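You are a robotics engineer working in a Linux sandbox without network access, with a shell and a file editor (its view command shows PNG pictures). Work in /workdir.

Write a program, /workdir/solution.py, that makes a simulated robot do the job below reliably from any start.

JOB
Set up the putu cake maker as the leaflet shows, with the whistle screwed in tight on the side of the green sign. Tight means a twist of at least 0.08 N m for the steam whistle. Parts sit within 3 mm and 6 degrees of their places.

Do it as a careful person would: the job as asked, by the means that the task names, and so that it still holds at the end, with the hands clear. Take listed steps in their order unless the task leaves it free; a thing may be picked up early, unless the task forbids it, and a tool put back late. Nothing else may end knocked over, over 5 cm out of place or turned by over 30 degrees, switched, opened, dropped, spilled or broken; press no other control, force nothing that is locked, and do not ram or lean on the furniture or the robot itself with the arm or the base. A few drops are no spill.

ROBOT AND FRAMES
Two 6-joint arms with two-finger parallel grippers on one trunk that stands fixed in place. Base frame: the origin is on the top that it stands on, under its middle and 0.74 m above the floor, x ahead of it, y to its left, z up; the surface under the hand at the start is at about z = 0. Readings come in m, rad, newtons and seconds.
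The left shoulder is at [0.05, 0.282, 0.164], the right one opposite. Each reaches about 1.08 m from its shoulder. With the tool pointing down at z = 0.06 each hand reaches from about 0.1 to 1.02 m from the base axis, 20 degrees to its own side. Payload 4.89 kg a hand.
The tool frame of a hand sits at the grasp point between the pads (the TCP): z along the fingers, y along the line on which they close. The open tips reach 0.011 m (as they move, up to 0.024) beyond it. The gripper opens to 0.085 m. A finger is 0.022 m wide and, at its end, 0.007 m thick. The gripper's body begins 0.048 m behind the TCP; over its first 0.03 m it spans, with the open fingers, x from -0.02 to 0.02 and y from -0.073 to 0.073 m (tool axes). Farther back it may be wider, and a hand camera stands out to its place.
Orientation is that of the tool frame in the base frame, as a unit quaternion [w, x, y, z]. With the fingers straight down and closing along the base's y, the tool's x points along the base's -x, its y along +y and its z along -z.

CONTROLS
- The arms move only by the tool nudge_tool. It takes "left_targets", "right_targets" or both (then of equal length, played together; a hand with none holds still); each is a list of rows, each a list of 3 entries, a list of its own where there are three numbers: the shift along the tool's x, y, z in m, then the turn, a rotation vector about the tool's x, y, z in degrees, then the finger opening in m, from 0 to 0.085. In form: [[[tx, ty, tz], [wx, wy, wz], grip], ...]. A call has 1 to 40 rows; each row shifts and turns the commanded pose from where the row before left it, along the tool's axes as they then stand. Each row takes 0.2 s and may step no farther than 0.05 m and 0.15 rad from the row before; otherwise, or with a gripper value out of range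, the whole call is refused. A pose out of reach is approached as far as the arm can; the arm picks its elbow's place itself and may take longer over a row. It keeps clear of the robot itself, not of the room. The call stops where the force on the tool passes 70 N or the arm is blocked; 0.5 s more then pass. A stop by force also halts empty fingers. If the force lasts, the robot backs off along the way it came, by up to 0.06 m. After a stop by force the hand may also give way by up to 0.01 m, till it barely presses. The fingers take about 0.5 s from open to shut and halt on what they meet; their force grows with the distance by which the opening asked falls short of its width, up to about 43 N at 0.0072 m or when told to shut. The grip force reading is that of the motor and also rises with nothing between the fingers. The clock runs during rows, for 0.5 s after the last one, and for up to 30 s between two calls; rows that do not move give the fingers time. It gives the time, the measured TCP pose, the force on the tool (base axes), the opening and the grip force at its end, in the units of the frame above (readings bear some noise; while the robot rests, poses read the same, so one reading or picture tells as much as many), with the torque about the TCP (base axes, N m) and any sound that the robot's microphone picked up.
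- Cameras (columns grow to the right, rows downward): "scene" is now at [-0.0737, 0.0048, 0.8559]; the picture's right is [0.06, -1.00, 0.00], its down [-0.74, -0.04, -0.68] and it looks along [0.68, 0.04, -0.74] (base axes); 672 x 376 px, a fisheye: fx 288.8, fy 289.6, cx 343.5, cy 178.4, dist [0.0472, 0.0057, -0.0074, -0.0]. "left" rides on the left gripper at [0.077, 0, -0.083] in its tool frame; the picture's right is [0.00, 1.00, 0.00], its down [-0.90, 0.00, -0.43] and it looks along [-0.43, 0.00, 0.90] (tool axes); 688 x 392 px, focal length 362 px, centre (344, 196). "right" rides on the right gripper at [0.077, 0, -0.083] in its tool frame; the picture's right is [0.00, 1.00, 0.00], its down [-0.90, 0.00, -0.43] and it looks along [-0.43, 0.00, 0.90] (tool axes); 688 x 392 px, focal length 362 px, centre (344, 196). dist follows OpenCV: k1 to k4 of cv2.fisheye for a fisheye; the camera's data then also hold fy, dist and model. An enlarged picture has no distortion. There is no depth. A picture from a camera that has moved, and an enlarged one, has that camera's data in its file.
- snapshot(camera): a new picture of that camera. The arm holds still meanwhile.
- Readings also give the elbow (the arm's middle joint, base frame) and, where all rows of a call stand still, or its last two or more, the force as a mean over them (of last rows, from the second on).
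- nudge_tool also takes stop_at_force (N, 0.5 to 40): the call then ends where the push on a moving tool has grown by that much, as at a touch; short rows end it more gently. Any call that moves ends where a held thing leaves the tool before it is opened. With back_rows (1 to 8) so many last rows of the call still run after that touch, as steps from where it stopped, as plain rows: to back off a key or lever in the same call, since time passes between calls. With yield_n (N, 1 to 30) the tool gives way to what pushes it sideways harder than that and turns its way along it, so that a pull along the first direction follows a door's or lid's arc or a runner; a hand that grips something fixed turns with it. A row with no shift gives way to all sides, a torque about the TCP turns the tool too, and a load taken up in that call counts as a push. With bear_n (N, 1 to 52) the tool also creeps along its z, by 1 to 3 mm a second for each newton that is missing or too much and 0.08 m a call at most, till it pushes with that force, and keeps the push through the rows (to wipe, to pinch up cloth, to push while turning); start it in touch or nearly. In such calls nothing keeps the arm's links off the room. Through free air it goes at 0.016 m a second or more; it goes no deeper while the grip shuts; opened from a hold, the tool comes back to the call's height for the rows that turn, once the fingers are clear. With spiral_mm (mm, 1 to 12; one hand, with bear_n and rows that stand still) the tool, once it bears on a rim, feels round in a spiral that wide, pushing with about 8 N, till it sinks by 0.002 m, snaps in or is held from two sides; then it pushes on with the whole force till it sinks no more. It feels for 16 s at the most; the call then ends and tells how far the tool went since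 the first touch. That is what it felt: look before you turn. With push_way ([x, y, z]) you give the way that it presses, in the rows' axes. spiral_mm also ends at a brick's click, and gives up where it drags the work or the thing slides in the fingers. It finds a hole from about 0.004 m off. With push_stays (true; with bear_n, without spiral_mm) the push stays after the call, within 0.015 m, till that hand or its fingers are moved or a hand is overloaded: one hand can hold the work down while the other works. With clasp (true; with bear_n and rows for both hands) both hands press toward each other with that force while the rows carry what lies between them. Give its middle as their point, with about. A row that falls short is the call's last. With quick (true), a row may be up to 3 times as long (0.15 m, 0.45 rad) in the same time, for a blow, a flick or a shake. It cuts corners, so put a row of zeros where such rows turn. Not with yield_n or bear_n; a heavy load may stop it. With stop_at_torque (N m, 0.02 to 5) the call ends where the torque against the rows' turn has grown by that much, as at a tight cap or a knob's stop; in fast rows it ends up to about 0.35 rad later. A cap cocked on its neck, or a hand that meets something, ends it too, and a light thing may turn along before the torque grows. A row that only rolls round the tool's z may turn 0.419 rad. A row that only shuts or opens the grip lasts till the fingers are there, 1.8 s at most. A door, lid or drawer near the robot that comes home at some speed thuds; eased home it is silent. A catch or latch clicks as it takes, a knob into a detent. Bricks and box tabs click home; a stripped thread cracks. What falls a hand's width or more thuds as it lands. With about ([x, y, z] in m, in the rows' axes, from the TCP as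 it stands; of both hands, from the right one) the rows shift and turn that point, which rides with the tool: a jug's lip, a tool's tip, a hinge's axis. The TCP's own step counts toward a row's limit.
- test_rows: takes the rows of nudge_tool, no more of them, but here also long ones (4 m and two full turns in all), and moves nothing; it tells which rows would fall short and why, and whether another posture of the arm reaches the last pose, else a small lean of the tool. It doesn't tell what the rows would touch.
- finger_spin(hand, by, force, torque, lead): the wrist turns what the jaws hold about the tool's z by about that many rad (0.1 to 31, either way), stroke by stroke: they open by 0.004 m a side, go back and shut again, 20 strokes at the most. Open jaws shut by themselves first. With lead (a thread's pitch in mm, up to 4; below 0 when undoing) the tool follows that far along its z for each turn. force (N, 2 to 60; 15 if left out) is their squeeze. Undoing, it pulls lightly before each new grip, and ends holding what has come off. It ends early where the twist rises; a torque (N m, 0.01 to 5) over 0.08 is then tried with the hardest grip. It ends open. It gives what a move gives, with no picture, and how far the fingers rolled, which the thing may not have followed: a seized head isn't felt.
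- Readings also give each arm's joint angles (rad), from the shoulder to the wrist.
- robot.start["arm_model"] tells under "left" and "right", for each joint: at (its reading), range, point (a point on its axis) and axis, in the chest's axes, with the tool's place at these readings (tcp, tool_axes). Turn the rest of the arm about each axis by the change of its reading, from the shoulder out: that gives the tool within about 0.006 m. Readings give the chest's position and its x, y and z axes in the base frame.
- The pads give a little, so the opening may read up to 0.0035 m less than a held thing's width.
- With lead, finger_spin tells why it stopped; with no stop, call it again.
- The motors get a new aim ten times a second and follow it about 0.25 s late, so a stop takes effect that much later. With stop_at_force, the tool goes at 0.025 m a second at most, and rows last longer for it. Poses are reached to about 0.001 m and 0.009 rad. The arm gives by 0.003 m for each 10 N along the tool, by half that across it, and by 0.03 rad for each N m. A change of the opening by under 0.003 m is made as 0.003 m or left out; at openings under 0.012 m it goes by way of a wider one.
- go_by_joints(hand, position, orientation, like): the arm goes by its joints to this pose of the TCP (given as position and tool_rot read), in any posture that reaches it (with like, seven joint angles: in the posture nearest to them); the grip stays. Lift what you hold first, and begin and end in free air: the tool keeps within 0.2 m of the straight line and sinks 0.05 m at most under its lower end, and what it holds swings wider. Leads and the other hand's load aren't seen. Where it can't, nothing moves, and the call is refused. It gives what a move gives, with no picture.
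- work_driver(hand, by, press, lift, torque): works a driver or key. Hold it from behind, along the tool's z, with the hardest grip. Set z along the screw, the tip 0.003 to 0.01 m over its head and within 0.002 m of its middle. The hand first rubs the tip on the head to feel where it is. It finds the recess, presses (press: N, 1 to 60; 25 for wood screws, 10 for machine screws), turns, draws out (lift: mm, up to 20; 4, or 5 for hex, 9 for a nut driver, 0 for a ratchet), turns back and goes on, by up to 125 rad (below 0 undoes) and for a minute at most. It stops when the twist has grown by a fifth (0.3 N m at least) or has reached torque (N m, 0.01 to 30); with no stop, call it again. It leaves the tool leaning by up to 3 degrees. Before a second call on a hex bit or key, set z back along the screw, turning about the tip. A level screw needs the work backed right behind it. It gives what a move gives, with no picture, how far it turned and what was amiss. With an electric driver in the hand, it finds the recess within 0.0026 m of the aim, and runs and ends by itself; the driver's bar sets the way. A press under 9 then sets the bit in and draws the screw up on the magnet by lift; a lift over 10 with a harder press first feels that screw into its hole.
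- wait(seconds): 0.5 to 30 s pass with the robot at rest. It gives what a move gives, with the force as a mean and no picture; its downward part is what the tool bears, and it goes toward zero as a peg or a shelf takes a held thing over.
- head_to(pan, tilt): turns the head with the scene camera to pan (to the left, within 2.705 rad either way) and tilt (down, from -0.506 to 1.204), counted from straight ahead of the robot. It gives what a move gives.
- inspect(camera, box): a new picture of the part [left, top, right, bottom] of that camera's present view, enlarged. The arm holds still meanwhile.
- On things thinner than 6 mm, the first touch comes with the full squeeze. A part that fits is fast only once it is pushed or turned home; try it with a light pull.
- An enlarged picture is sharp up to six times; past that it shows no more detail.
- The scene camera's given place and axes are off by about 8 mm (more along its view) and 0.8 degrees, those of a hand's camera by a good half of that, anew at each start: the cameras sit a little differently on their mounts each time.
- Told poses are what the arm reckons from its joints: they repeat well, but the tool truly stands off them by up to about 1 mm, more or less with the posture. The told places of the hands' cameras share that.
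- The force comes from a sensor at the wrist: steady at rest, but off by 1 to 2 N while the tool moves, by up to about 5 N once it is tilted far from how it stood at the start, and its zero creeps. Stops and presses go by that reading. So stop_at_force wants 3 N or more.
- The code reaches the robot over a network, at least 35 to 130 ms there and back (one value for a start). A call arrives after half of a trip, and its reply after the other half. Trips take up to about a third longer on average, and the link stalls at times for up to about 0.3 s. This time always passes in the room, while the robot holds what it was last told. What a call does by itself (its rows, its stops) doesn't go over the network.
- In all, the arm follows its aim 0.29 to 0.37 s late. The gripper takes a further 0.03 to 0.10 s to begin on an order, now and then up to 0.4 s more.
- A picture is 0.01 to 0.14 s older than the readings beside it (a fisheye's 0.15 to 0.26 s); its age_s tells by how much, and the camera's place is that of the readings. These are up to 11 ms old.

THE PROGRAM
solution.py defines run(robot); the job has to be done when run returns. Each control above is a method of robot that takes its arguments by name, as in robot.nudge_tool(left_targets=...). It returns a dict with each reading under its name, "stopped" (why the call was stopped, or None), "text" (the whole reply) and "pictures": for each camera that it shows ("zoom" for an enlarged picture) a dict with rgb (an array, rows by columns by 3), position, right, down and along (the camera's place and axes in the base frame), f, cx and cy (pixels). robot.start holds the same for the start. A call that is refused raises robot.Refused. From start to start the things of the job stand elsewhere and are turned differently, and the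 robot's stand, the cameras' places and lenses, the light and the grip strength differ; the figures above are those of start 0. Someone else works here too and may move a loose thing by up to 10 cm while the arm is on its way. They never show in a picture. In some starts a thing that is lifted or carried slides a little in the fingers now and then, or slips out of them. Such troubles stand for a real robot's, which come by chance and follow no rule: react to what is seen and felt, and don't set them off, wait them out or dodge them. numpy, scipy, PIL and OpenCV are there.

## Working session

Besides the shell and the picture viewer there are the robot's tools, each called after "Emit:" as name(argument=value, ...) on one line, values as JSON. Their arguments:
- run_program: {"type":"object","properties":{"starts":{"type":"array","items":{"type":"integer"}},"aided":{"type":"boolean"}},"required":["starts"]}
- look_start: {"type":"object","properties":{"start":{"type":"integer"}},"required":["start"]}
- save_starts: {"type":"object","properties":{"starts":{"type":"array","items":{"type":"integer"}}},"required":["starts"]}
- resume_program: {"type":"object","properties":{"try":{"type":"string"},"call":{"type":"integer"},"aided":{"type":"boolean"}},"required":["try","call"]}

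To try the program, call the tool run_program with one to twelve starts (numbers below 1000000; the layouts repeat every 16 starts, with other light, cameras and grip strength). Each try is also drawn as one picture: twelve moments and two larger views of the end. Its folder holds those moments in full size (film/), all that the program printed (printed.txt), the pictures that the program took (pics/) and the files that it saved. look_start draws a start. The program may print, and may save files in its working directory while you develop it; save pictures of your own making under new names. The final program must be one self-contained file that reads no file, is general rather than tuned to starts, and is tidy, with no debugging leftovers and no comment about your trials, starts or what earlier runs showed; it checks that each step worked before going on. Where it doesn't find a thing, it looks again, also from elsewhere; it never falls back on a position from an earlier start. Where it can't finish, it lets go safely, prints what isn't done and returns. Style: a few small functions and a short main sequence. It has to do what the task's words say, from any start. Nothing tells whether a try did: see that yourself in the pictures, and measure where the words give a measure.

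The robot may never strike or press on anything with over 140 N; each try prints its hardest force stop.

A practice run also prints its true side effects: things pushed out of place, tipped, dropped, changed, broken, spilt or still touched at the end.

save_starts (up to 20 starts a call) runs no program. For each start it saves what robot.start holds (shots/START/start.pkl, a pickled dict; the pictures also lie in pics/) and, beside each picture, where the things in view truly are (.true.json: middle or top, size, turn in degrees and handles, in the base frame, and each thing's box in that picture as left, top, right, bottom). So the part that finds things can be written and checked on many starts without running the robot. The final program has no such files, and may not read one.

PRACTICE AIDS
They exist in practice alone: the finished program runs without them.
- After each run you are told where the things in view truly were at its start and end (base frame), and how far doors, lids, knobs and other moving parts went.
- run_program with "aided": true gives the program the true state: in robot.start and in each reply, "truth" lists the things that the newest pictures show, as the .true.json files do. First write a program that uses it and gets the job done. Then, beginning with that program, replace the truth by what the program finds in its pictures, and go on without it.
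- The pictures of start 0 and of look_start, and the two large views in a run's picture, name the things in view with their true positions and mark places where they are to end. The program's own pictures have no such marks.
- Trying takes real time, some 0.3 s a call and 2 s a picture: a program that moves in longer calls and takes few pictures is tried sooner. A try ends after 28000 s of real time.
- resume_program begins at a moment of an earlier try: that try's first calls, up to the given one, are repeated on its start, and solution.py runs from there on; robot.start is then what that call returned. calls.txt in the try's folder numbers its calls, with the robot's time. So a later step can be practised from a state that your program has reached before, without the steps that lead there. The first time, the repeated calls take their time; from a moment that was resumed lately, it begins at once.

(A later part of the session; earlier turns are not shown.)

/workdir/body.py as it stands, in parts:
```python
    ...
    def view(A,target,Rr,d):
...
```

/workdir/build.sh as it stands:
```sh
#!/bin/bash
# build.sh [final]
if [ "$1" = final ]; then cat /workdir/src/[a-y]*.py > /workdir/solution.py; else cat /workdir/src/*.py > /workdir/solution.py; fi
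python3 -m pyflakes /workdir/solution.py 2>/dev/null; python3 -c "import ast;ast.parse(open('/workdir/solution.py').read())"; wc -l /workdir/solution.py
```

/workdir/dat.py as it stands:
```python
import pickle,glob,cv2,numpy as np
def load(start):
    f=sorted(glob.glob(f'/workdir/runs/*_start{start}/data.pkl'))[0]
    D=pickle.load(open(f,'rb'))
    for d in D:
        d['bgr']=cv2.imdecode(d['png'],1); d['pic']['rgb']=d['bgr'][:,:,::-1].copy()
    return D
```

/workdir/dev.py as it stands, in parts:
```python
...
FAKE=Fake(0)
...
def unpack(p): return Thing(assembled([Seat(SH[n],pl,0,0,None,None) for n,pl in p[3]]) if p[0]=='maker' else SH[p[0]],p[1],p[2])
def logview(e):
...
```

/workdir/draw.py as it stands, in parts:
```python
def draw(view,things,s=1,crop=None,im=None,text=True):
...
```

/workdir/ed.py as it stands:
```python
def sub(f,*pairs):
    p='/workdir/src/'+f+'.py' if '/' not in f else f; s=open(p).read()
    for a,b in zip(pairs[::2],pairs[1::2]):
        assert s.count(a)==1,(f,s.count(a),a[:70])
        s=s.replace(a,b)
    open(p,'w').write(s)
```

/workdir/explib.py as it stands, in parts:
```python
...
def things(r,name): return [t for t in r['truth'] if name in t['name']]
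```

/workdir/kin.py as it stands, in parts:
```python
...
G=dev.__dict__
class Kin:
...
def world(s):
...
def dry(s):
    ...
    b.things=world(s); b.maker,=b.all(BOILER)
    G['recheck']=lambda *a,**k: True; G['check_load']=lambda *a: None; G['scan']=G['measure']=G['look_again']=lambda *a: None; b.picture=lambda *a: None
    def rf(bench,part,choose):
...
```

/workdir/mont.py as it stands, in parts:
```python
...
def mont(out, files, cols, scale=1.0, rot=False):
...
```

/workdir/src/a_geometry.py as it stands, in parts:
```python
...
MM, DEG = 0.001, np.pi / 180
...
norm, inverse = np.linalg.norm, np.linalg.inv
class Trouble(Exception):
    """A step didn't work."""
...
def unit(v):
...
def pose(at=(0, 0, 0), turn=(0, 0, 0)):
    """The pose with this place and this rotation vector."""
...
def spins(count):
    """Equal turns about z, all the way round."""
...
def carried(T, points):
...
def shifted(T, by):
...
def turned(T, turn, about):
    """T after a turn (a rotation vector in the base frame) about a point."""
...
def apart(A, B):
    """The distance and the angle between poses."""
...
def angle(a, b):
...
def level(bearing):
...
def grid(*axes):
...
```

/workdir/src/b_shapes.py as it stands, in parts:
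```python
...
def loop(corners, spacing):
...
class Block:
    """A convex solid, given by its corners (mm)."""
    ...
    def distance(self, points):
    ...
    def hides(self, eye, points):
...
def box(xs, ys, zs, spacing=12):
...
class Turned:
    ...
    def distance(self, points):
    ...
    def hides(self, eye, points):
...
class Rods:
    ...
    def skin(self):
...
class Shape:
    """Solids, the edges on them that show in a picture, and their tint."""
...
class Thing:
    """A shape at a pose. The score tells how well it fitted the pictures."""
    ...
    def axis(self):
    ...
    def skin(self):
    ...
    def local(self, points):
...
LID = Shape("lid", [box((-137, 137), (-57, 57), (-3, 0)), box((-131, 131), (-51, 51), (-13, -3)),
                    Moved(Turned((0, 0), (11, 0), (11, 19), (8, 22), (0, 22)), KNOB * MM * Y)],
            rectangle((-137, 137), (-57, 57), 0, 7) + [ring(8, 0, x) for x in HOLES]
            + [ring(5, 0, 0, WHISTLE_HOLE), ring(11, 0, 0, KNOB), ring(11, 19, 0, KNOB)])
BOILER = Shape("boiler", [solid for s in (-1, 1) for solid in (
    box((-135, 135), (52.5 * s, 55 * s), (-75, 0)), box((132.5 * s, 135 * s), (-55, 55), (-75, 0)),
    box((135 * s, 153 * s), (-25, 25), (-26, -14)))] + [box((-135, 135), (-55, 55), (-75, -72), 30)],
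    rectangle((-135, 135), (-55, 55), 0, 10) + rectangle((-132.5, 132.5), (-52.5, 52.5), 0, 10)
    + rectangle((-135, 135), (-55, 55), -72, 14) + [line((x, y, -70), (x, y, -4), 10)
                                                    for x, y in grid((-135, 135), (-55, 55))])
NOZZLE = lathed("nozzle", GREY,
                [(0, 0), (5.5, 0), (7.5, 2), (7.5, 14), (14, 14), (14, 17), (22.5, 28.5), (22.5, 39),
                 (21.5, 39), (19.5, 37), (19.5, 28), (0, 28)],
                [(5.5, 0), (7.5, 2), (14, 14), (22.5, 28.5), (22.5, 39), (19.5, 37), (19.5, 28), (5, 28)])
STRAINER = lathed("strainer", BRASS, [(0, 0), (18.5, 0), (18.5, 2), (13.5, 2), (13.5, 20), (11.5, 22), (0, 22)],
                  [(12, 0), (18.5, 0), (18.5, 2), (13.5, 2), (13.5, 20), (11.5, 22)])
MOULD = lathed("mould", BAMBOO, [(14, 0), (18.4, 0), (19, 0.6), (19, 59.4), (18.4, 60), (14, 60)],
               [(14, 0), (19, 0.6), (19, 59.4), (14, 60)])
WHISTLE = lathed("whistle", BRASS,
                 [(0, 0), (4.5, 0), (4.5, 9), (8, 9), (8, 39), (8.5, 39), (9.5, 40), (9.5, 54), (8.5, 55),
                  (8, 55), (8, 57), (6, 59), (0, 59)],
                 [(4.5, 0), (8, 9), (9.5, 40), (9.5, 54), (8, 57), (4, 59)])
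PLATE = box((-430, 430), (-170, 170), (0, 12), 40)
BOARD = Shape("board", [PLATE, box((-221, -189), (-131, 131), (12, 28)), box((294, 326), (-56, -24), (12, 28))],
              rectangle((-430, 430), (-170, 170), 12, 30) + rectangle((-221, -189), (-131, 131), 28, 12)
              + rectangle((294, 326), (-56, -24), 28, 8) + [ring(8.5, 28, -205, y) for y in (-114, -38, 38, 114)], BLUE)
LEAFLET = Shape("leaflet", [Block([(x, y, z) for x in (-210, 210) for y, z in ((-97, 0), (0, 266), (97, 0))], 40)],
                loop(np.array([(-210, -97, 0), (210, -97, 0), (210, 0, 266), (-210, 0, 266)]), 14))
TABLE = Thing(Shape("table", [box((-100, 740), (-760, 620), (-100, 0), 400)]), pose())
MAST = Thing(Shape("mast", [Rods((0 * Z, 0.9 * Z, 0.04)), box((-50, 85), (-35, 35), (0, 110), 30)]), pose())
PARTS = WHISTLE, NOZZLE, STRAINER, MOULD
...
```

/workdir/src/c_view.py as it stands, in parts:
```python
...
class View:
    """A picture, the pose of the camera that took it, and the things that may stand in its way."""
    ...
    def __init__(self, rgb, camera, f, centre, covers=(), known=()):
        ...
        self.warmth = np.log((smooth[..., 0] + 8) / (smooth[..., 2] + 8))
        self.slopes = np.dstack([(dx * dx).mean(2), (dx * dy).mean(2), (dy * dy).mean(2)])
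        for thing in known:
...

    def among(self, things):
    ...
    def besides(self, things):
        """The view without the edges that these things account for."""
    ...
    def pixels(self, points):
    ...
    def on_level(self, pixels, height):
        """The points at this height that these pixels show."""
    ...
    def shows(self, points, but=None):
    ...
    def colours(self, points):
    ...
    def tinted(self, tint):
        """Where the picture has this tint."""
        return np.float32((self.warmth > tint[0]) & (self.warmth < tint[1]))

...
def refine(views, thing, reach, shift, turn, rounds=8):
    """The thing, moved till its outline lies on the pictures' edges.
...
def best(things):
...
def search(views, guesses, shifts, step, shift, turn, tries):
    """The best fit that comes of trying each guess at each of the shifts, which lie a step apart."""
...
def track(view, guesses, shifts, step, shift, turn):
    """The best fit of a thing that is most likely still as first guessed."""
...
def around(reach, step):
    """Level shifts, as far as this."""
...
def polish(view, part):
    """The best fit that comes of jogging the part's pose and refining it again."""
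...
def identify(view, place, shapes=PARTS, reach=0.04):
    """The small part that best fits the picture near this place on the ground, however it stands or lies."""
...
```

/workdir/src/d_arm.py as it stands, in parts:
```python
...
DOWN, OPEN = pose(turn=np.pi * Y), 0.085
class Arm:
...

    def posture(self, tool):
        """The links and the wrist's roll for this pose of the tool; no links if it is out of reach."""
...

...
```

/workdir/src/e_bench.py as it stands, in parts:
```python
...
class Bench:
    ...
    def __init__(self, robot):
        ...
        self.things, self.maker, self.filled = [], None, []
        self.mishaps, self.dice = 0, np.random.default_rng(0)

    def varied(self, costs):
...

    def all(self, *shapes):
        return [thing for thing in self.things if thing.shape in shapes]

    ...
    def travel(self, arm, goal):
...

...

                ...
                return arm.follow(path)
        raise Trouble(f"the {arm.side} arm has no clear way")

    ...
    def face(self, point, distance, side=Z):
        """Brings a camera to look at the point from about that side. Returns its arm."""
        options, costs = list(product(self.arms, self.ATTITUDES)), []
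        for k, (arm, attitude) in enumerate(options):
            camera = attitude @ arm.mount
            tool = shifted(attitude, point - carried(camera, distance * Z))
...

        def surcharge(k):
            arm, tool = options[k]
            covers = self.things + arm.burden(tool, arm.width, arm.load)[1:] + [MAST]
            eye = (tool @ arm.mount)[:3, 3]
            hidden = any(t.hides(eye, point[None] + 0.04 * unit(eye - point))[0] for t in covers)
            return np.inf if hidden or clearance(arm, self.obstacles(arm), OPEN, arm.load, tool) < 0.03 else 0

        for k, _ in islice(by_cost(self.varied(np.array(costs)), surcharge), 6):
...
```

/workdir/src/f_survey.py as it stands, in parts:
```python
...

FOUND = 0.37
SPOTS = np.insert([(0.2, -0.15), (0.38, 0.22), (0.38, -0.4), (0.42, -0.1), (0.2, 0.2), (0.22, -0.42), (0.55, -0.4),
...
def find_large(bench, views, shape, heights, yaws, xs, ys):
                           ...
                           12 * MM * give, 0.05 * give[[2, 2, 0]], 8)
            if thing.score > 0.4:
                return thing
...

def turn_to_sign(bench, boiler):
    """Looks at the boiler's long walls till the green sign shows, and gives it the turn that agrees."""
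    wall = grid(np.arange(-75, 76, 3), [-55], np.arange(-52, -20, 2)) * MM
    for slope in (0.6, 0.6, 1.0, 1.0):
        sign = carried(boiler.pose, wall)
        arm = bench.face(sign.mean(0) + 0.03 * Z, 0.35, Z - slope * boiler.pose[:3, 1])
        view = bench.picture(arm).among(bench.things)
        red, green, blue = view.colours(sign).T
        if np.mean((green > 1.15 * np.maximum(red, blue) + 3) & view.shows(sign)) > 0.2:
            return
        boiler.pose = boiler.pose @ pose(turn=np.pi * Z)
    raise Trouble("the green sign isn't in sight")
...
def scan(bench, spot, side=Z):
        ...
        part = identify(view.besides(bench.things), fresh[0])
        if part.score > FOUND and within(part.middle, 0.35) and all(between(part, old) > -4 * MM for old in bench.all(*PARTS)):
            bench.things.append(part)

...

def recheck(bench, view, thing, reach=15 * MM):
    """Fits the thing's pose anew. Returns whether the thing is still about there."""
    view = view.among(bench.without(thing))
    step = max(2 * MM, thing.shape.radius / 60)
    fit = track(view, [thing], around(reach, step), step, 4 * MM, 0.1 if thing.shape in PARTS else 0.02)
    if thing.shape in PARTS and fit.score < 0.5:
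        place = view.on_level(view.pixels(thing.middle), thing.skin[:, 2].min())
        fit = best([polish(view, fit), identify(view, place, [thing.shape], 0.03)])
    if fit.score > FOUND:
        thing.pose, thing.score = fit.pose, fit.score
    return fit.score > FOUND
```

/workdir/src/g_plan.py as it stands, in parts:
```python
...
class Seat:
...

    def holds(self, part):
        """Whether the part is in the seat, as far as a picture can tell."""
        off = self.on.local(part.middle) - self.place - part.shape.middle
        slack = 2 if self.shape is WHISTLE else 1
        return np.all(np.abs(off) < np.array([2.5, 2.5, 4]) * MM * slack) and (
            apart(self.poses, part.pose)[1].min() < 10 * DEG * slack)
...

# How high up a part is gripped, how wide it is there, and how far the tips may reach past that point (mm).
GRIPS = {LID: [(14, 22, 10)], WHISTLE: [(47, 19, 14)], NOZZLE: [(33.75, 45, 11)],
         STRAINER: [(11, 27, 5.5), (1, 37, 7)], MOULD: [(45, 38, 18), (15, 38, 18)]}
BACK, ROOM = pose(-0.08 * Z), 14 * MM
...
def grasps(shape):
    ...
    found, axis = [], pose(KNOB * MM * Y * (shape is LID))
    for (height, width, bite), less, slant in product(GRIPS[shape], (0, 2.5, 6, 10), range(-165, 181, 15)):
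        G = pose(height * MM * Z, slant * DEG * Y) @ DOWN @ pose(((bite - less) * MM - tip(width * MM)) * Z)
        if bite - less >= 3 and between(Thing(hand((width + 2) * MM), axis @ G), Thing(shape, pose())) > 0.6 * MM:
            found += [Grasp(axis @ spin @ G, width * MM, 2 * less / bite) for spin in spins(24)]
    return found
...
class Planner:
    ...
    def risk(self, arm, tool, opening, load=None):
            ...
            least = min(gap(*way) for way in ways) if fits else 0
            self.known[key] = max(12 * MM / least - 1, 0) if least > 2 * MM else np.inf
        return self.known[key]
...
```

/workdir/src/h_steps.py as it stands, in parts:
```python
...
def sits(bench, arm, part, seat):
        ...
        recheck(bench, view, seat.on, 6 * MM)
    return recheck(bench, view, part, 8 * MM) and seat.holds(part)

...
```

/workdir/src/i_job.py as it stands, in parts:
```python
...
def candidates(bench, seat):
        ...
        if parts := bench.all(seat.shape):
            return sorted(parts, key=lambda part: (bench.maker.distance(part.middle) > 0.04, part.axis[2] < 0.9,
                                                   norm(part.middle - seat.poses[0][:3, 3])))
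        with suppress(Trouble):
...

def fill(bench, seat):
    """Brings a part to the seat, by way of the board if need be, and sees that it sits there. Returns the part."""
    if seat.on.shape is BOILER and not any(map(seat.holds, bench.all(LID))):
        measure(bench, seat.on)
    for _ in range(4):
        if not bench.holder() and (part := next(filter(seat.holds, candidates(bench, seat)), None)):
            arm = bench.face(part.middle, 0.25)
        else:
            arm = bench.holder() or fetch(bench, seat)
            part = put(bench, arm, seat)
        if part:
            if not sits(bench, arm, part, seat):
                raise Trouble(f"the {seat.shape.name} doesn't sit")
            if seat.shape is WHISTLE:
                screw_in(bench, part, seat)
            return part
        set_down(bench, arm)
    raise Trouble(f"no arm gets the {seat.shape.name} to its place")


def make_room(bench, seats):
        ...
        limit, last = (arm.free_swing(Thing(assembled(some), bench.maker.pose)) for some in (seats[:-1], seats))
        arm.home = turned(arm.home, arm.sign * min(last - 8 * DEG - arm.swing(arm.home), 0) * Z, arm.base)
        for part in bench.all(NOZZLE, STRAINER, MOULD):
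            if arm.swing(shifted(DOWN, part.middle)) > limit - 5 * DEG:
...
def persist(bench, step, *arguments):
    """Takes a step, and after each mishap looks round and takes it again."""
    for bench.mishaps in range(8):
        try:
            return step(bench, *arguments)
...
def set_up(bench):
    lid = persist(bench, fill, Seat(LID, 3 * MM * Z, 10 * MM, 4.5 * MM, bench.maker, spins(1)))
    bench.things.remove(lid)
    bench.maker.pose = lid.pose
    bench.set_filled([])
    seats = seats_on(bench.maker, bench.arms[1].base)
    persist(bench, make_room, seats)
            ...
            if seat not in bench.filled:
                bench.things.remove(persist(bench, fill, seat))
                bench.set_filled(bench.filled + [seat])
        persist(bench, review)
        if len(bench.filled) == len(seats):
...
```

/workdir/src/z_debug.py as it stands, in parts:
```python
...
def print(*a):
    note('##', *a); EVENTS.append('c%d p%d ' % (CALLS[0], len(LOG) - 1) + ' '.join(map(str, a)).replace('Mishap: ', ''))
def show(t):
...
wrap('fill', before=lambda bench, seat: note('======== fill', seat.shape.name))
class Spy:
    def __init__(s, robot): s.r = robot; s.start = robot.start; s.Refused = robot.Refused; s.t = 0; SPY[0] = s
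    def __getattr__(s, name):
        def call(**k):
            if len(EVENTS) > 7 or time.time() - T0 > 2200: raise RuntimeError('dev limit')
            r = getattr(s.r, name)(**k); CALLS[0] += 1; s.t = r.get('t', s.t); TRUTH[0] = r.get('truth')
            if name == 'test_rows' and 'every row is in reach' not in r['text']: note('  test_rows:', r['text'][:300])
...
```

View /workdir/v/a.png

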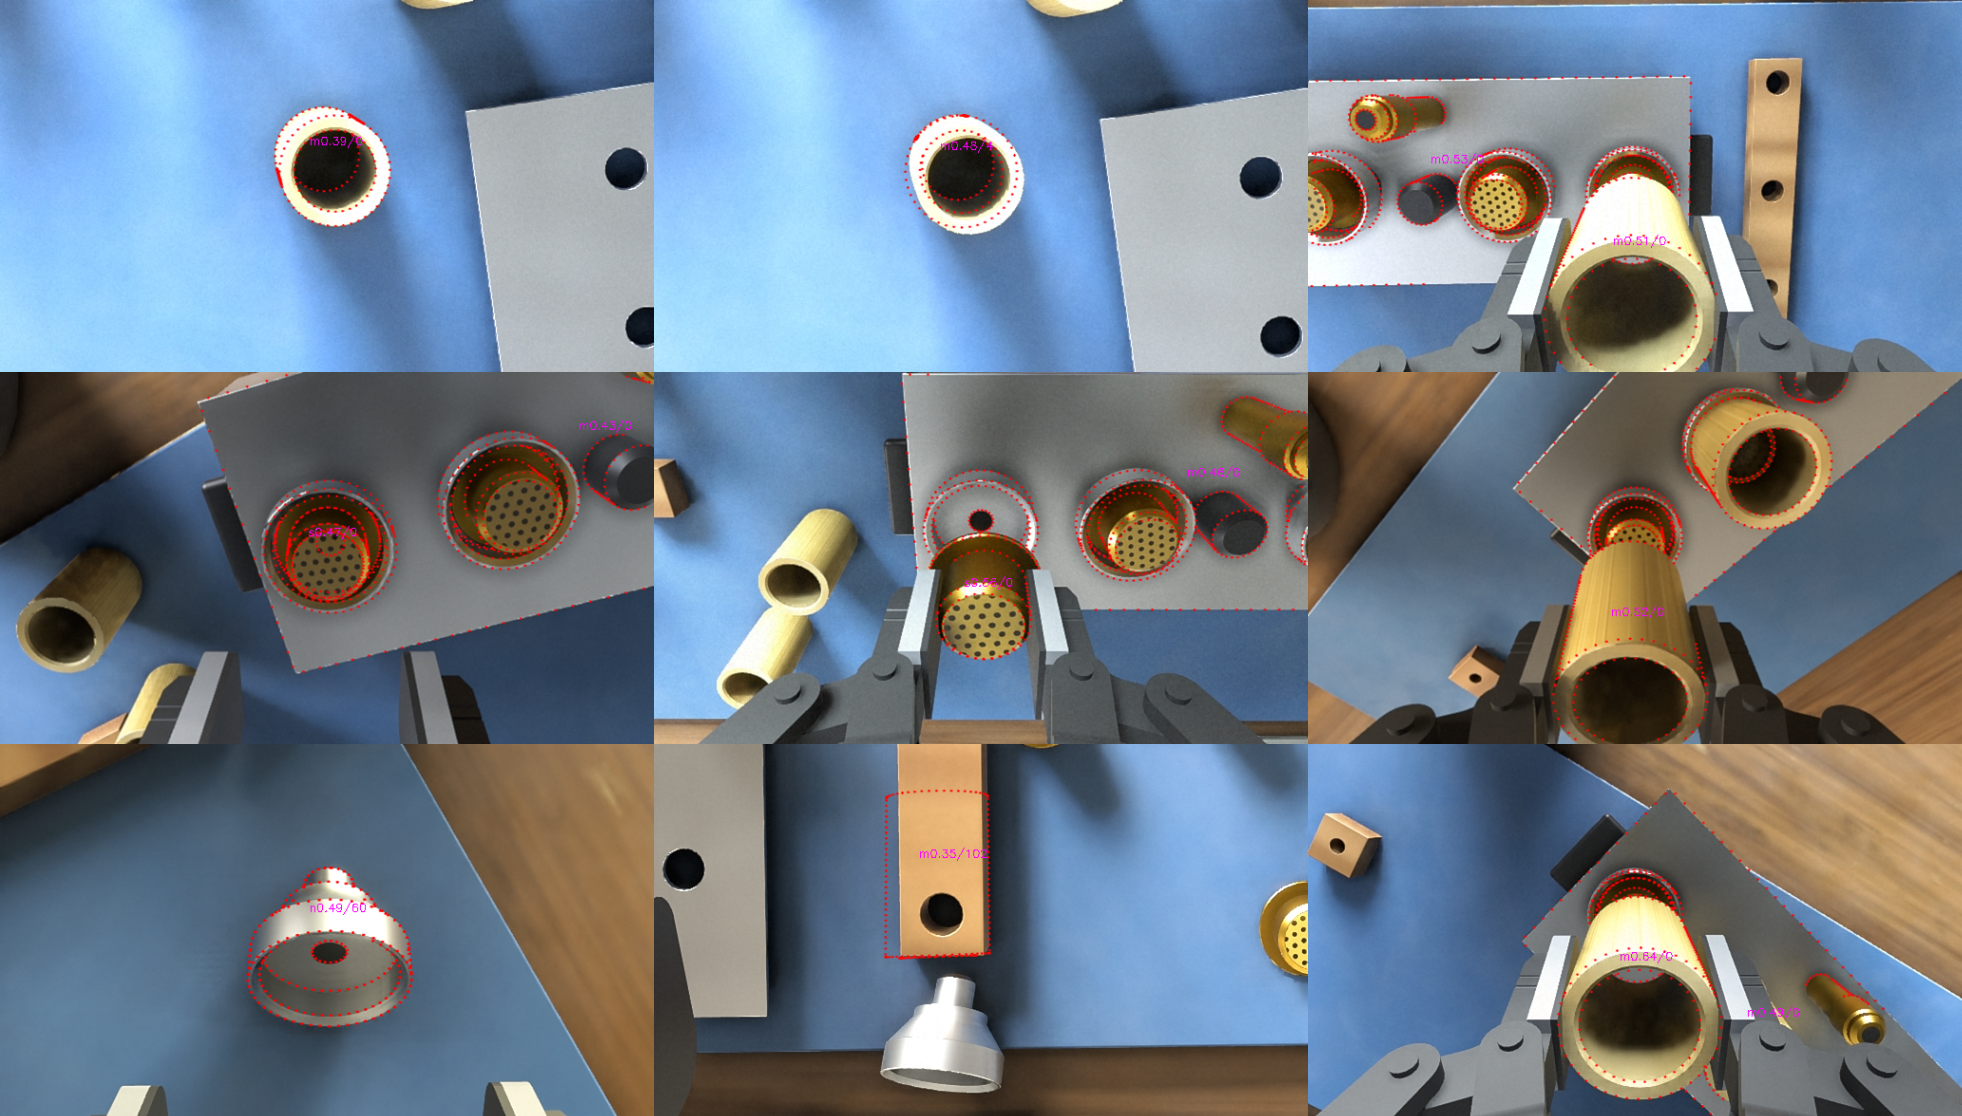

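```bash
cd /workdir && cat > t17.py <<'EOF'
# large things in the first three views of logged runs: true fit, and best fit with the true one masked
from dev import *
import sys
ims=[]
for run in sorted(glob.glob('runs/017_*/log.pkl'))[:0]+sorted(glob.glob('runs/022_*/log.pkl'))+glob.glob('runs/021_start11/log.pkl'):
    L=pickle.load(open(run,'rb')); views=[logview(e) for e in L[:3]]; things=[]; s=run[5:-8]
    def go(shape,others):
        heights,yaws,xs,ys=WHERE[shape]
        middle, give = [np.mean(xs), np.mean(ys), heights[0]], np.array([1, 1, 1 if heights[0] else 0.01])
        guesses = [Thing(shape, pose(middle, yaw * DEG * Z)) for yaw in yaws]
        shifts = grid(np.arange(*xs, 8 * MM), np.arange(*ys, 8 * MM), heights) - middle
        return search([view.besides(others) for view in views], guesses, shifts, 8 * MM, 12 * MM * give, 0.05 * give[[2, 2, 0]], 8)
    for shape in WHERE:
        t=go(shape,things); things.append(t); f=go(shape,things)
        s+=' | %s %.2f/%.2f'%(shape.name,t.score,f.score)
    print(s)
    if run[5:-8] in('022_start6','022_start4'): ims+=[draw(v,things,1) for v in views]
mont('v/a.png',ims,3,0.95)
EOF
OMP_NUM_THREADS=1 python3 t17.py
```

```text
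022_start0 | board 0.55/0.09 | leaflet 0.44/0.13 | lid 0.71/0.21 | boiler 0.56/0.10
022_start4 | board 0.57/0.10 | leaflet 0.38/0.26 | lid 0.53/0.13 | boiler 0.51/0.18
022_start5 | board 0.52/0.10 | leaflet 0.41/0.17 | lid 0.47/0.14 | boiler 0.53/0.15
022_start6 | board 0.62/0.10 | leaflet 0.31/0.21 | lid 0.48/0.11 | boiler 0.64/0.17
021_start11 | board 0.53/0.11 | leaflet 0.44/0.02 | lid 0.48/0.08 | boiler 0.60/0.12
```

View /workdir/v/a.png

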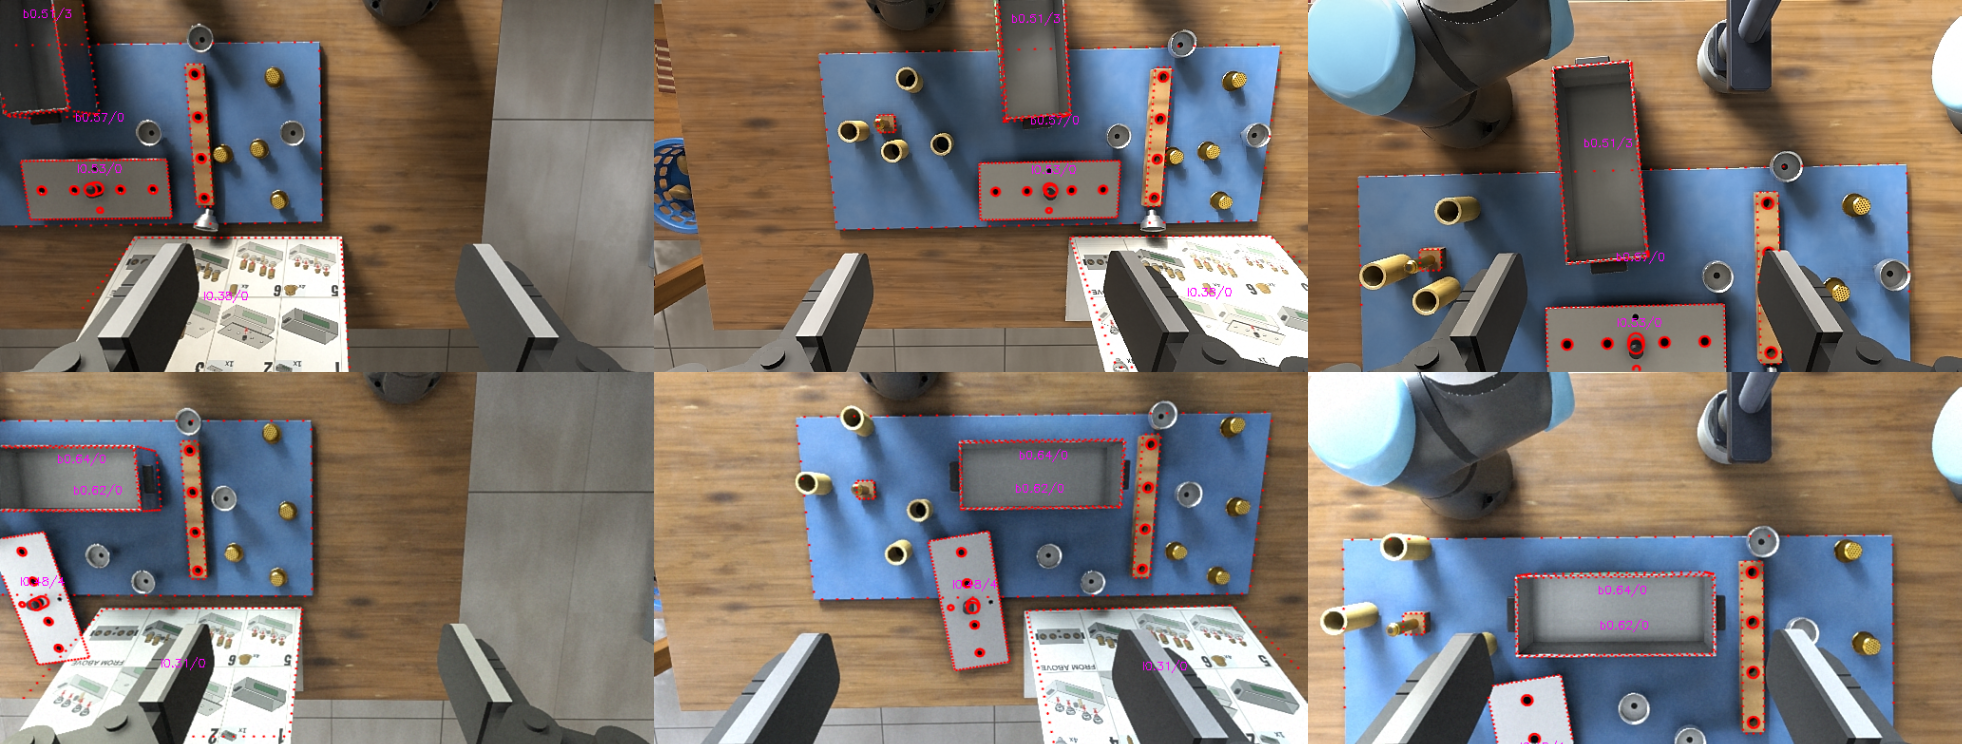

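```bash
cd /workdir && cat > t18.py <<'EOF'
from dev import *
data=[]
for run in sorted(glob.glob('runs/022_*/log.pkl'))+glob.glob('runs/021_start11/log.pkl'):
    L=pickle.load(open(run,'rb')); data.append(([logview(e) for e in L[:2]],unpack(L[2]['fits'][1])))
for yt in (-10,0,20,40,60,80,97):
    sh=Shape("leaflet", [Block([(x, y, z) for x in (-210, 210) for y, z in ((-97, 0), (yt, 266), (97, 0))], 40)], loop(np.array([(-210, -97, 0), (210, -97, 0), (210, yt, 266), (-210, yt, 266)]), 14))
    r=[refine(v,Thing(sh,t.pose),8*MM,12*MM*np.array([1,1,.01]),0.05*np.array([.01,.01,1])) for v,t in data]
    print(yt,[round(t.score,2) for t in r],[(t.pose[:2,3]*1e3).round().tolist() for t in r])
import json
for t in json.load(open(glob.glob('shots/0/pics/*scene.true.json')[0])):
    if 'leaflet' in t['name']: print(t)
EOF
python3 t18.py
```

```text
-10 [np.float64(0.4), np.float64(0.37), np.float64(0.39), np.float64(0.27), np.float64(0.4)] [[637.0, 111.0], [640.0, 109.0], [638.0, 111.0], [634.0, 22.0], [629.0, 106.0]]
0 [np.float64(0.44), np.float64(0.38), np.float64(0.41), np.float64(0.31), np.float64(0.44)] [[637.0, 111.0], [640.0, 110.0], [638.0, 111.0], [634.0, 22.0], [629.0, 107.0]]
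20 [np.float64(0.56), np.float64(0.44), np.float64(0.49), np.float64(0.37), np.float64(0.49)] [[637.0, 112.0], [640.0, 110.0], [638.0, 112.0], [634.0, 20.0], [629.0, 107.0]]
40 [np.float64(0.59), np.float64(0.52), np.float64(0.59), np.float64(0.47), np.float64(0.57)] [[637.0, 113.0], [639.0, 110.0], [638.0, 112.0], [634.0, 19.0], [629.0, 108.0]]
60 [np.float64(0.71), np.float64(0.55), np.float64(0.7), np.float64(0.59), np.float64(0.61)] [[637.0, 113.0], [639.0, 111.0], [638.0, 112.0], [633.0, 19.0], [629.0, 107.0]]
80 [np.float64(0.67), np.float64(0.57), np.float64(0.63), np.float64(0.57), np.float64(0.59)] [[637.0, 114.0], [638.0, 112.0], [638.0, 113.0], [634.0, 18.0], [629.0, 109.0]]
97 [np.float64(0.55), np.float64(0.57), np.float64(0.54), np.float64(0.46), np.float64(0.51)] [[637.0, 115.0], [638.0, 112.0], [638.0, 114.0], [633.0, 18.0], [629.0, 109.0]]Traceback (most recent call last):
  File "/workdir/t18.py", line 11, in <module>
    if 'leaflet' in t['name']: print(t)
                    ~^^^^^^^^
TypeError: string indices must be integers, not 'str'
```

```bash
cd /workdir && python3 - <<'EOF'
from ed import sub
sub('b_shapes','''((-97, 0), (0, 266), (97, 0))], 40)],
                loop(np.array([(-210, -97, 0), (210, -97, 0), (210, 0, 266), (-210, 0, 266)]), 14))''',
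'''((-97, 0), (68, 266), (97, 0))], 40)],
                loop(np.array([(-210, -97, 0), (210, -97, 0), (210, 68, 266), (-210, 68, 266)]), 14))''',
'box((-221, -189), (-131, 131), (12, 28)), box((294, 326), (-56, -24), (12, 28))','box((-221, -189), (-131, 131), (0, 28)), box((294, 326), (-56, -24), (0, 28))')
sub('c_view','''        """Where the picture has this tint."""
        return np.float32((self.warmth > tint[0]) & (self.warmth < tint[1]))''',
'''        """Where the picture has this tint, or is too bright to tell."""
        return np.float32((self.warmth > tint[0]) & (self.warmth < tint[1]) | self.glare)''',
'''        self.slopes = np.dstack(''','''        self.glare = smooth[..., 0] > 248
        self.slopes = np.dstack(''')
sub('d_arm','''    def posture(self, tool):''','''    def stow(self, swing):
        """If the arm's home lies beyond this swing, moves it in and high up, out of the other arm's way."""
        if self.swing(self.home) > swing:
            wrist = self.base + 0.22 * level(self.sign * (swing - np.arcsin(0.134 / 0.22))) + 0.72 * Z
            self.home = pose(wrist, -70 * DEG * Y) @ DOWN @ pose(0.242 * Z)

    def posture(self, tool):''')
sub('e_bench','''        self.mishaps, self.dice = 0, np.random.default_rng(0)
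''','''        self.mishaps, self.dice, self.dead_ends = 0, np.random.default_rng(0), []
''','''    def all(self, *shapes):''','''    def doubt(self, arm, tool):
        """A cost for how often the arm has found no way to a posture like this."""
        return 3 * sum(other is arm and norm(carried(tool - goal, -0.24 * Z)[:2]) < 0.05 for other, goal in self.dead_ends)

    def all(self, *shapes):''','''        raise Trouble(f"the {arm.side} arm has no clear way")''','''        self.dead_ends.append((arm, goal))
        raise Trouble(f"the {arm.side} arm has no clear way")''',
'''            covers = self.things + arm.burden(tool, arm.width, arm.load)[1:] + [MAST]
            eye = (tool @ arm.mount)[:3, 3]
            hidden = any(t.hides(eye, point[None] + 0.04 * unit(eye - point))[0] for t in covers)
            return np.inf if hidden or clearance(arm, self.obstacles(arm), OPEN, arm.load, tool) < 0.03 else 0
''','''            if clearance(arm, obstacles[arm], OPEN, arm.load, tool) < 0.03:
                return np.inf
            covers = [t for t in obstacles[arm] + arm.body(tool)[1:] + [MAST] if t.distance(point) > 15 * MM]
            eye, near = (tool @ arm.mount)[:3, 3], point + 0.04 * around(1, 1) + 0.04 * unit(side)
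            return 6 * np.any([thing.hides(eye, near) for thing in covers], 0).mean()
''','''        options, costs = list(product(self.arms, self.ATTITUDES)), []
''','''        options, costs = list(product(self.arms, self.ATTITUDES)), []
        obstacles = {arm: self.obstacles(arm) for arm in self.arms}
''')
sub('f_survey','FOUND = 0.37','FOUND = 0.35','thing.score > 0.4:','thing.score > FOUND:',
'''def turn_to_sign(bench, boiler):
    """Looks at the boiler's long walls till the green sign shows, and gives it the turn that agrees."""
    wall = grid(np.arange(-75, 76, 3), [-55], np.arange(-52, -20, 2)) * MM
    for slope in (0.6, 0.6, 1.0, 1.0):
        sign = carried(boiler.pose, wall)
        arm = bench.face(sign.mean(0) + 0.03 * Z, 0.35, Z - slope * boiler.pose[:3, 1])
        view = bench.picture(arm).among(bench.things)
        red, green, blue = view.colours(sign).T
        if np.mean((green > 1.15 * np.maximum(red, blue) + 3) & view.shows(sign)) > 0.2:
            return
''','''def turn_to_sign(bench):
    """Looks at the boiler's long walls till the green sign shows, and gives it the turn that agrees."""
    boiler, wall = bench.maker, grid(np.arange(-75, 76, 3), [-55], np.arange(-52, -20, 2)) * MM
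    for slope in (0.6, 0.6, 1.0, 1.0):
        sign = carried(boiler.pose, wall)
        arm = bench.face(sign.mean(0), 0.35, Z - slope * boiler.pose[:3, 1])
        view = bench.picture(arm).among(bench.things)
        red, green, blue = view.colours(sign)[view.shows(sign)].T
        if np.sum(green > 1.15 * np.maximum(red, blue) + 3) > 0.2 * len(green) + 30:
            return
''','''        if part.score > FOUND and within(part.middle, 0.35) and all(between(part, old) > -4 * MM for old in bench.all(*PARTS)):
''','''        free = all(between(part, old) > (-4 if old.shape in PARTS else -9) * MM for old in bench.things)
        if part.score > FOUND and within(part.middle, 0.35) and free:
''','''    turn_to_sign(bench, boiler)
''','','''def recheck(bench, view, thing, reach=15 * MM):
    """Fits the thing's pose anew. Returns whether the thing is still about there."""
    view = view.among(bench.without(thing))
    step = max(2 * MM, thing.shape.radius / 60)
    fit = track(view, [thing], around(reach, step), step, 4 * MM, 0.1 if thing.shape in PARTS else 0.02)
    if thing.shape in PARTS and fit.score < 0.5:
        place = view.on_level(view.pixels(thing.middle), thing.skin[:, 2].min())
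        fit = best([polish(view, fit), identify(view, place, [thing.shape], 0.03)])
    if fit.score > FOUND:
        thing.pose, thing.score = fit.pose, fit.score
    return fit.score > FOUND''','''def recheck(bench, view, thing, reach=15 * MM, likely=()):
    """Fits the thing's pose anew, starting also from other likely poses. Returns whether it is still about there."""
    others, step = bench.without(thing), max(2 * MM, thing.shape.radius / 60)
    guesses, turn = [Thing(thing.shape, T) for T in (*likely, thing.pose)], 0.1 if thing.shape in PARTS else 0.02
    fit = track(view.among(others), guesses, around(reach, step), step, 4 * MM, turn)
    if thing.shape in PARTS and fit.score < 0.45:
        place = view.on_level(view.pixels(thing.middle), thing.skin[:, 2].min())
        fit = best([polish(view.among(others), fit), identify(view.besides(others), place, [thing.shape], 0.03)])
    thing.pose, thing.score = (fit if fit.score > FOUND else thing).pose, fit.score
    return fit.score > FOUND''')
sub('g_plan','''    def holds(self, part):''','''    def offset(self, part):
        return self.on.local(part.middle) - self.place - part.shape.middle

    def holds(self, part):''','''        off = self.on.local(part.middle) - self.place - part.shape.middle
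        slack = 2 if self.shape is WHISTLE else 1
        return np.all(np.abs(off) <''','''        slack = 2 if self.shape is WHISTLE else 1
        return np.all(np.abs(self.offset(part)) <''',
'''# How high up a part is gripped, how wide it is there, and how far the tips may reach past that point (mm).
GRIPS = {LID: [(14, 22, 10)], WHISTLE: [(47, 19, 14)], NOZZLE: [(33.75, 45, 11)],
         STRAINER: [(11, 27, 5.5), (1, 37, 7)], MOULD: [(45, 38, 18), (15, 38, 18)]}''',
'''# How high up a part is gripped, how wide it is there, how far the tips may reach past that point (mm), and a cost.
GRIPS = {LID: [(14, 22, 10, 0)], WHISTLE: [(47, 19, 14, 0)], NOZZLE: [(33.75, 45, 11, 0)],
         STRAINER: [(11, 27, 5.5, 0), (1, 37, 7, 0.2), (17, 27, 4, 1.5)], MOULD: [(45, 38, 18, 0), (15, 38, 18, 0)]}''',
'for (height, width, bite), less','for (height, width, bite, cost), less','width * MM, 2 * less / bite)','width * MM, cost + 2 * less / bite)',
'''max(12 * MM / least - 1, 0) if least''','''max(12 * MM / least - 1, 0) + self.bench.doubt(arm, tool) if least''')
sub('h_steps','''    return recheck(bench, view, part, 8 * MM) and seat.holds(part)''',
'''    seated = seat.poses[apart(seat.poses, part.pose)[1].argmin()]
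    return recheck(bench, view, part, 8 * MM, [seated]) and seat.holds(part)''')
sub('i_job','''            return sorted(parts, key=lambda part: (bench.maker.distance(part.middle) > 0.04, part.axis[2] < 0.9,
                                                   norm(part.middle - seat.poses[0][:3, 3])))''',
'''            return sorted(parts, key=lambda part: (part.score < FOUND, bench.maker.distance(part.middle) > 0.04,
                                                   part.axis[2] < 0.9, norm(seat.offset(part))))''',
'''def fill(bench, seat):
    """Brings a part to the seat, by way of the board if need be, and sees that it sits there. Returns the part."""
    if seat.on.shape is BOILER and not any(map(seat.holds, bench.all(LID))):
        measure(bench, seat.on)
    for _ in range(4):
        if not bench.holder() and (part := next(filter(seat.holds, candidates(bench, seat)), None)):
            arm = bench.face(part.middle, 0.25)
        else:
            arm = bench.holder() or fetch(bench, seat)
            part = put(bench, arm, seat)
        if part:
            if not sits(bench, arm, part, seat):
                raise Trouble(f"the {seat.shape.name} doesn't sit")
            if seat.shape is WHISTLE:
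                screw_in(bench, part, seat)
            return part
        set_down(bench, arm)
    raise Trouble(f"no arm gets the {seat.shape.name} to its place")
''','''def bring(bench, seat):
    """Brings a part to the seat, by way of the board if need be, and sees that it sits there. Returns the part."""
    there = [] if bench.holder() else [part for part in candidates(bench, seat) if norm(seat.offset(part)) < 0.025]
    if there and sits(bench, bench.face(there[0].middle, 0.25), there[0], seat):
        return there[0]
    if seat.shape is LID and not there:
        measure(bench, seat.on)
    for _ in range(5):
        arm = bench.holder() or fetch(bench, seat)
        if part := put(bench, arm, seat):
            if sits(bench, arm, part, seat):
                return part
            raise Trouble(f"the {seat.shape.name} doesn't sit")
        set_down(bench, arm)
    raise Trouble(f"no arm gets the {seat.shape.name} to its place")


def fill(bench, seat):
    """Fits a part in the seat. From then on it counts as a piece of the maker."""
    part = bring(bench, seat)
    if seat.shape is WHISTLE:
        screw_in(bench, part, seat)
    if seat.shape is LID:
        bench.maker.pose = part.pose
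    bench.things.remove(part)
    bench.set_filled(bench.filled + [seat] * (seat.shape is not LID))
''','''        arm.home = turned(arm.home, arm.sign * min(last - 8 * DEG - arm.swing(arm.home), 0) * Z, arm.base)
''','''        arm.stow(last - 8 * DEG)
''','''    for bench.mishaps in range(8):
''','''    bench.dead_ends = []
    for bench.mishaps in range(8):
''','''    lid = persist(bench, fill, Seat(LID, 3 * MM * Z, 10 * MM, 4.5 * MM, bench.maker, spins(1)))
    bench.things.remove(lid)
    bench.maker.pose = lid.pose
    bench.set_filled([])
''','''    persist(bench, turn_to_sign)
    persist(bench, fill, Seat(LID, 3 * MM * Z, 10 * MM, 4.5 * MM, bench.maker, spins(1)))
''','''                bench.things.remove(persist(bench, fill, seat))
                bench.set_filled(bench.filled + [seat])
''','''                persist(bench, fill, seat)
''')
sub('z_debug','''            r = getattr(s.r, name)(**k); CALLS''','''            dropped = False
            key = 'left_targets' if 'left_targets' in k else 'right_targets'
            if name == 'nudge_tool' and len(k) == 1 and BENCH[0] and (a := BENCH[0].holder()) and a.side in key and len(k[key]) > 8 and s.drops < MAXDROPS and s.rng.random() < DROPS.get(a.load.shape.name, 0):
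                n = int(s.rng.integers(1, min(len(k[key]), 12))); s.drops += 1; dropped = True
                k = {key: k[key][:n] + [[k[key][n][0], k[key][n][1], a.grip + 0.012]] + [[[0, 0, 0], [0, 0, 0], a.grip + 0.012]] * 2 + [[[0, 0, 0], [0, 0, 0], 0]] * 2}
            r = getattr(s.r, name)(**k)
            if dropped: r = dict(r, stopped='TESTDROP ' + a.load.shape.name)
            CALLS''','''s.t = 0; SPY[0] = s''','''s.t = 0; SPY[0] = s; s.drops = 0; s.rng = np.random.default_rng(int(robot.start['pictures']['scene']['rgb'].sum()) + SEED)''',
'''class Spy:''','''DROPS, MAXDROPS, SEED, MAXEVENTS, MAXTIME = {}, 0, 0, 9, 4000
class Spy:''','len(EVENTS) > 7 or time.time() - T0 > 2200','len(EVENTS) > MAXEVENTS + s.drops or time.time() - T0 > MAXTIME',
'''' '.join(map(str, a)).replace('Mishap: ', ''))''','''' '.join(map(str, a)).replace('Mishap: ', '').replace('the ', '').replace('; commanded pose is now measured one', '').replace(' arm was stopped:', '').replace('stopped in ', ''))''')
sub('/workdir/kin.py',"G['scan']=G['measure']","G['scan']=G['turn_to_sign']=G['measure']")
EOF
./build.sh; (OMP_NUM_THREADS=1 python3 kin.py 4 10 > k0.txt & OMP_NUM_THREADS=1 python3 kin.py 14 15 > k1.txt; wait); cat k0.txt k1.txt
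```

```text
1553 /workdir/solution.py
4 lR(0/14)>15 mR(0/29) REST>29 mR(0/0) REST>0 mR(0/0) REST>0 mR(0/0) REST>0 wR(0/14)>10>4 nR(0/0)>4 nR(0/0)>4 nL(0/0)>4 nR(60/16)>40 sL(0/0)>4 sR(0/0)>4 sL(0/0)>4 sL(0/0)>4 mR(0/0)>4 mR(0/0)>4 mR(0/0)>4 mR(0/0)>4 cpu 53 sim 471
10 lR(0/0)>0 mR(0/14) REST>14 mR(0/0) REST>0 wR(0/14)>14>0 nR(0/0)>0 nR(5/5)>0 nR(0/0)>0 nL(0/0)>0 sL(0/0)>0 sR(0/0)>0 sL(0/0)>0 sL(0/0)>0 mR(0/0)>0 mR(0/0)>0 mR(0/0)>0 mR(0/0)>0 cpu 40 sim 402
14 lR(0/0)>4 mL(0/0) REST>0 mR(0/14) REST>14 mR(0/0) REST>0 mR(0/0) REST>0 wR(0/14)>11>4 nL(0/0)>4 nL(0/14)>12 nR(48/34)>12 nL(60/17)>43 sL(0/0)>4 sL(0/14) REST>14 sR(0/0)>4 sR(0/0)>4 sL(0/14) REST>14 sR(0/0)>3 mR(0/0)>4 mR(0/0)>4 mR(0/0)>4 mR(0/0)>3 cpu 64 sim 545
15 lR(3/3)>0 wR(0/14)>14>0 nL(0/14)>14 nL(0/0)>0 nL(0/0)>0 nR(60/31)>30 sR(0/0)>0 sL(0/0)>0 sL(0/0)>0 sL(30/26)>29 mR(0/29)>30 mR(0/0)>0 mR(0/0)>0 mR(0/0)>0 cpu 35 sim 370
```

```bash
cd /workdir && python3 - <<'EOF'
from ed import sub
sub('e_bench','''        return 3 * sum(other is arm and norm(carried(tool - goal, -0.24 * Z)[:2]) < 0.05 for other, goal in self.dead_ends)
''','''        wrists = [carried(goal, -0.24 * Z) for other, goal in self.dead_ends if other is arm]
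        return 3 * sum(norm((carried(tool, -0.28 * Z) - wrist)[:2]) < 0.05 for wrist in wrists)
''')
EOF
cat > t19.py <<'EOF'
from kin import *
for s in range(16):
    r=Kin(s); b=Bench(r)
    for arm in b.arms: arm.move(shifted(arm.tool,(arm.home[2,3]-0.08-arm.tool[2,3])*Z))
    for arm in b.arms: b.park(arm)
    b.things=world(s); boiler,=b.all(BOILER); out=[]
    sign=carried(boiler.pose,grid(np.arange(-75, 76, 3), [-55], np.arange(-52, -20, 2)) * MM)
    for slope in (0.6,1.0):
        t0=time.time(); arm=b.face(sign.mean(0), 0.35, Z - slope * boiler.pose[:3, 1]); o=b.other(arm)
        whole,*rest=arm.body(arm.tool)
        v=View(np.zeros((392,688,3),np.uint8),arm.tool@arm.mount,362,(344,196),[Thing(Shape("fingers", whole.shape.solids[:6]), arm.tool)]+rest+o.body(o.tool)+b.things)
        out.append('%s %.2f face %.0f deg (%.1f s)'%(arm.side,v.shows(sign).mean(),angle(v.eye-sign.mean(0),-boiler.pose[:3,1])/DEG,time.time()-t0))
    print(s,out)
EOF
cat > t20.py <<'EOF'
# replay 'sits' pictures
from dev import *
import re
for run in sorted(glob.glob('runs/022_*'))+['runs/021_start11']:
    L=pickle.load(open(run+'/log.pkl','rb')); s=run[5:]+':'
    for l in open(run+'/log.txt'):
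        m=re.match(r'c\d+ t\d+ p(\d+) sits',l)
        if not m: continue
        e=L[int(m[1])]; b=Bench(FAKE); b.things=[unpack(p) for p in e['things']]; mk=[t for t in b.things if t.shape.name=='maker']
        if not mk: continue
        part=min(b.all(*PARTS),key=lambda t:norm(t.middle-e['about'])); b.maker=mk[0]
        seat=min([x for x in seats_on(b.maker,b.arms[1].base) if x.shape is part.shape],key=lambda x:norm(x.offset(part)))
        b.picture=lambda *a: logview(e)
        ok=sits(b,None,part,seat); s+=' %s%s%.2f/%.2f%s%.0f'%(part.shape.name[0],'' if ok else 'FAIL',part.score,b.maker.score,(seat.offset(part)*1e3).round().astype(int),angle(part.axis,seat.on.axis)/DEG)
    print(s)
EOF
(OMP_NUM_THREADS=1 python3 t19.py > k0.txt & OMP_NUM_THREADS=1 python3 t20.py > k1.txt; wait); cat k0.txt k1.txt
```

```text
0 ['right 1.00 face 65 deg (0.2 s)', 'right 1.00 face 40 deg (0.1 s)']
1 ['right 1.00 face 64 deg (0.1 s)', 'right 1.00 face 39 deg (0.1 s)']
2 ['right 1.00 face 67 deg (0.1 s)', 'right 1.00 face 44 deg (0.2 s)']
3 ['right 1.00 face 65 deg (0.1 s)', 'right 1.00 face 65 deg (0.1 s)']
4 ['right 1.00 face 72 deg (0.1 s)', 'right 1.00 face 72 deg (0.1 s)']
5 ['right 1.00 face 65 deg (0.1 s)', 'right 1.00 face 65 deg (0.1 s)']
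6 ['right 1.00 face 64 deg (0.1 s)', 'right 1.00 face 39 deg (0.1 s)']
7 ['right 1.00 face 68 deg (0.2 s)', 'right 1.00 face 44 deg (0.2 s)']
8 ['left 1.00 face 56 deg (0.2 s)', 'left 1.00 face 56 deg (0.1 s)']
9 ['left 1.00 face 75 deg (0.2 s)', 'left 1.00 face 75 deg (0.2 s)']
10 ['right 1.00 face 55 deg (0.2 s)', 'right 1.00 face 40 deg (0.2 s)']
11 ['right 1.00 face 65 deg (0.2 s)', 'right 1.00 face 65 deg (0.1 s)']
12 ['right 1.00 face 55 deg (0.2 s)', 'right 1.00 face 55 deg (0.1 s)']
13 ['left 1.00 face 56 deg (0.2 s)', 'left 1.00 face 56 deg (0.1 s)']
14 ['right 1.00 face 90 deg (0.2 s)', 'right 1.00 face 75 deg (0.2 s)']
15 ['left 1.00 face 66 deg (0.2 s)', 'right 1.00 face 55 deg (0.2 s)']
022_start0: w0.53/0.74[0 0 3]0 w0.63/0.80[0 1 0]0 n0.60/0.66[ 0  0 -1]1 n0.56/0.64[-1  0  0]1 n0.63/0.67[ 0  1 -1]0 n0.53/0.64[ 0  0 -1]1 s0.55/0.49[1 1 0]1 s0.52/0.49[ 0 -1  1]0 s0.47/0.46[0 1 0]1 s0.52/0.50[ 1 -1 -1]1
022_start4: w0.49/0.62[0 0 3]0 w0.63/0.70[0 0 0]0 n0.64/0.69[0 0 0]0 n0.64/0.58[0 0 0]0 n0.58/0.48[ 1 -1 -1]1 n0.48/0.51[0 0 0]0 s0.50/0.59[-1  0  0]1Traceback (most recent call last):
  File "/workdir/t20.py", line 11, in <module>
    part=min(b.all(*PARTS),key=lambda t:norm(t.middle-e['about'])); b.maker=mk[0]
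ValueError: min() iterable argument is empty
```

```bash
cd /workdir && sed -i 's/        if not mk: continue/        if not mk or not b.all(*PARTS) or e["size"] is None: continue/' t20.py && OMP_NUM_THREADS=1 python3 t20.py | tail -3; ./build.sh
```

```text
022_start5: w0.54/0.72[0 0 3]0 w0.61/0.71[0 0 0]0 n0.67/0.60[ 0  0 -1]1 n0.60/0.62[0 0 0]1 n0.60/0.69[0 0 0]0 n0.55/0.53[ 0  0 -1]1 s0.45/0.64[ 0 -1  2]1 s0.48/0.59[0 0 1]0 s0.49/0.55[-1  0  0]1 s0.49/0.41[1 0 0]0 m0.66/0.54[-1  0 -1]1 m0.76/0.52[0 1 0]0 m0.58/0.52[ 0  0 -1]1 m0.80/0.45[ 1 -1 -1]1
022_start6: w0.48/0.69[0 0 2]1 w0.53/0.79[0 0 0]0 n0.63/0.70[ 0  0 -1]1 n0.54/0.63[0 1 0]1 n0.65/0.68[ 1  0 -1]1 n0.56/0.54[-1  2  0]0 s0.53/0.57[0 0 0]1 s0.49/0.52[ 0  0 -1]1 s0.64/0.53[ 0 -1 -1]1 s0.51/0.49[ 1 -1  0]1 s0.48/0.45[0 0 0]0 m0.80/0.59[-1  0 -1]0 m0.57/0.45[0 0 0]2
021_start11: w0.52/0.69[0 0 3]1 w0.63/0.72[0 1 0]0 n0.58/0.74[-1  1 -1]1 n0.54/0.49[-1  0 -1]1 n0.66/0.67[ 0  0 -1]1 n0.72/0.71[0 0 0]0 s0.59/0.63[0 0 0]0 s0.62/0.47[ 0  1 -1]1 s0.61/0.59[0 0 0]0 s0.63/0.52[0 0 0]1 m0.79/0.53[-1  0 -1]1 m0.64/0.58[0 1 0]1 m0.58/0.53[-1  0 -1]1 m0.60/0.49[0 0 0]1 m0.53/0.51[0 0 0]1
1554 /workdir/solution.py
```

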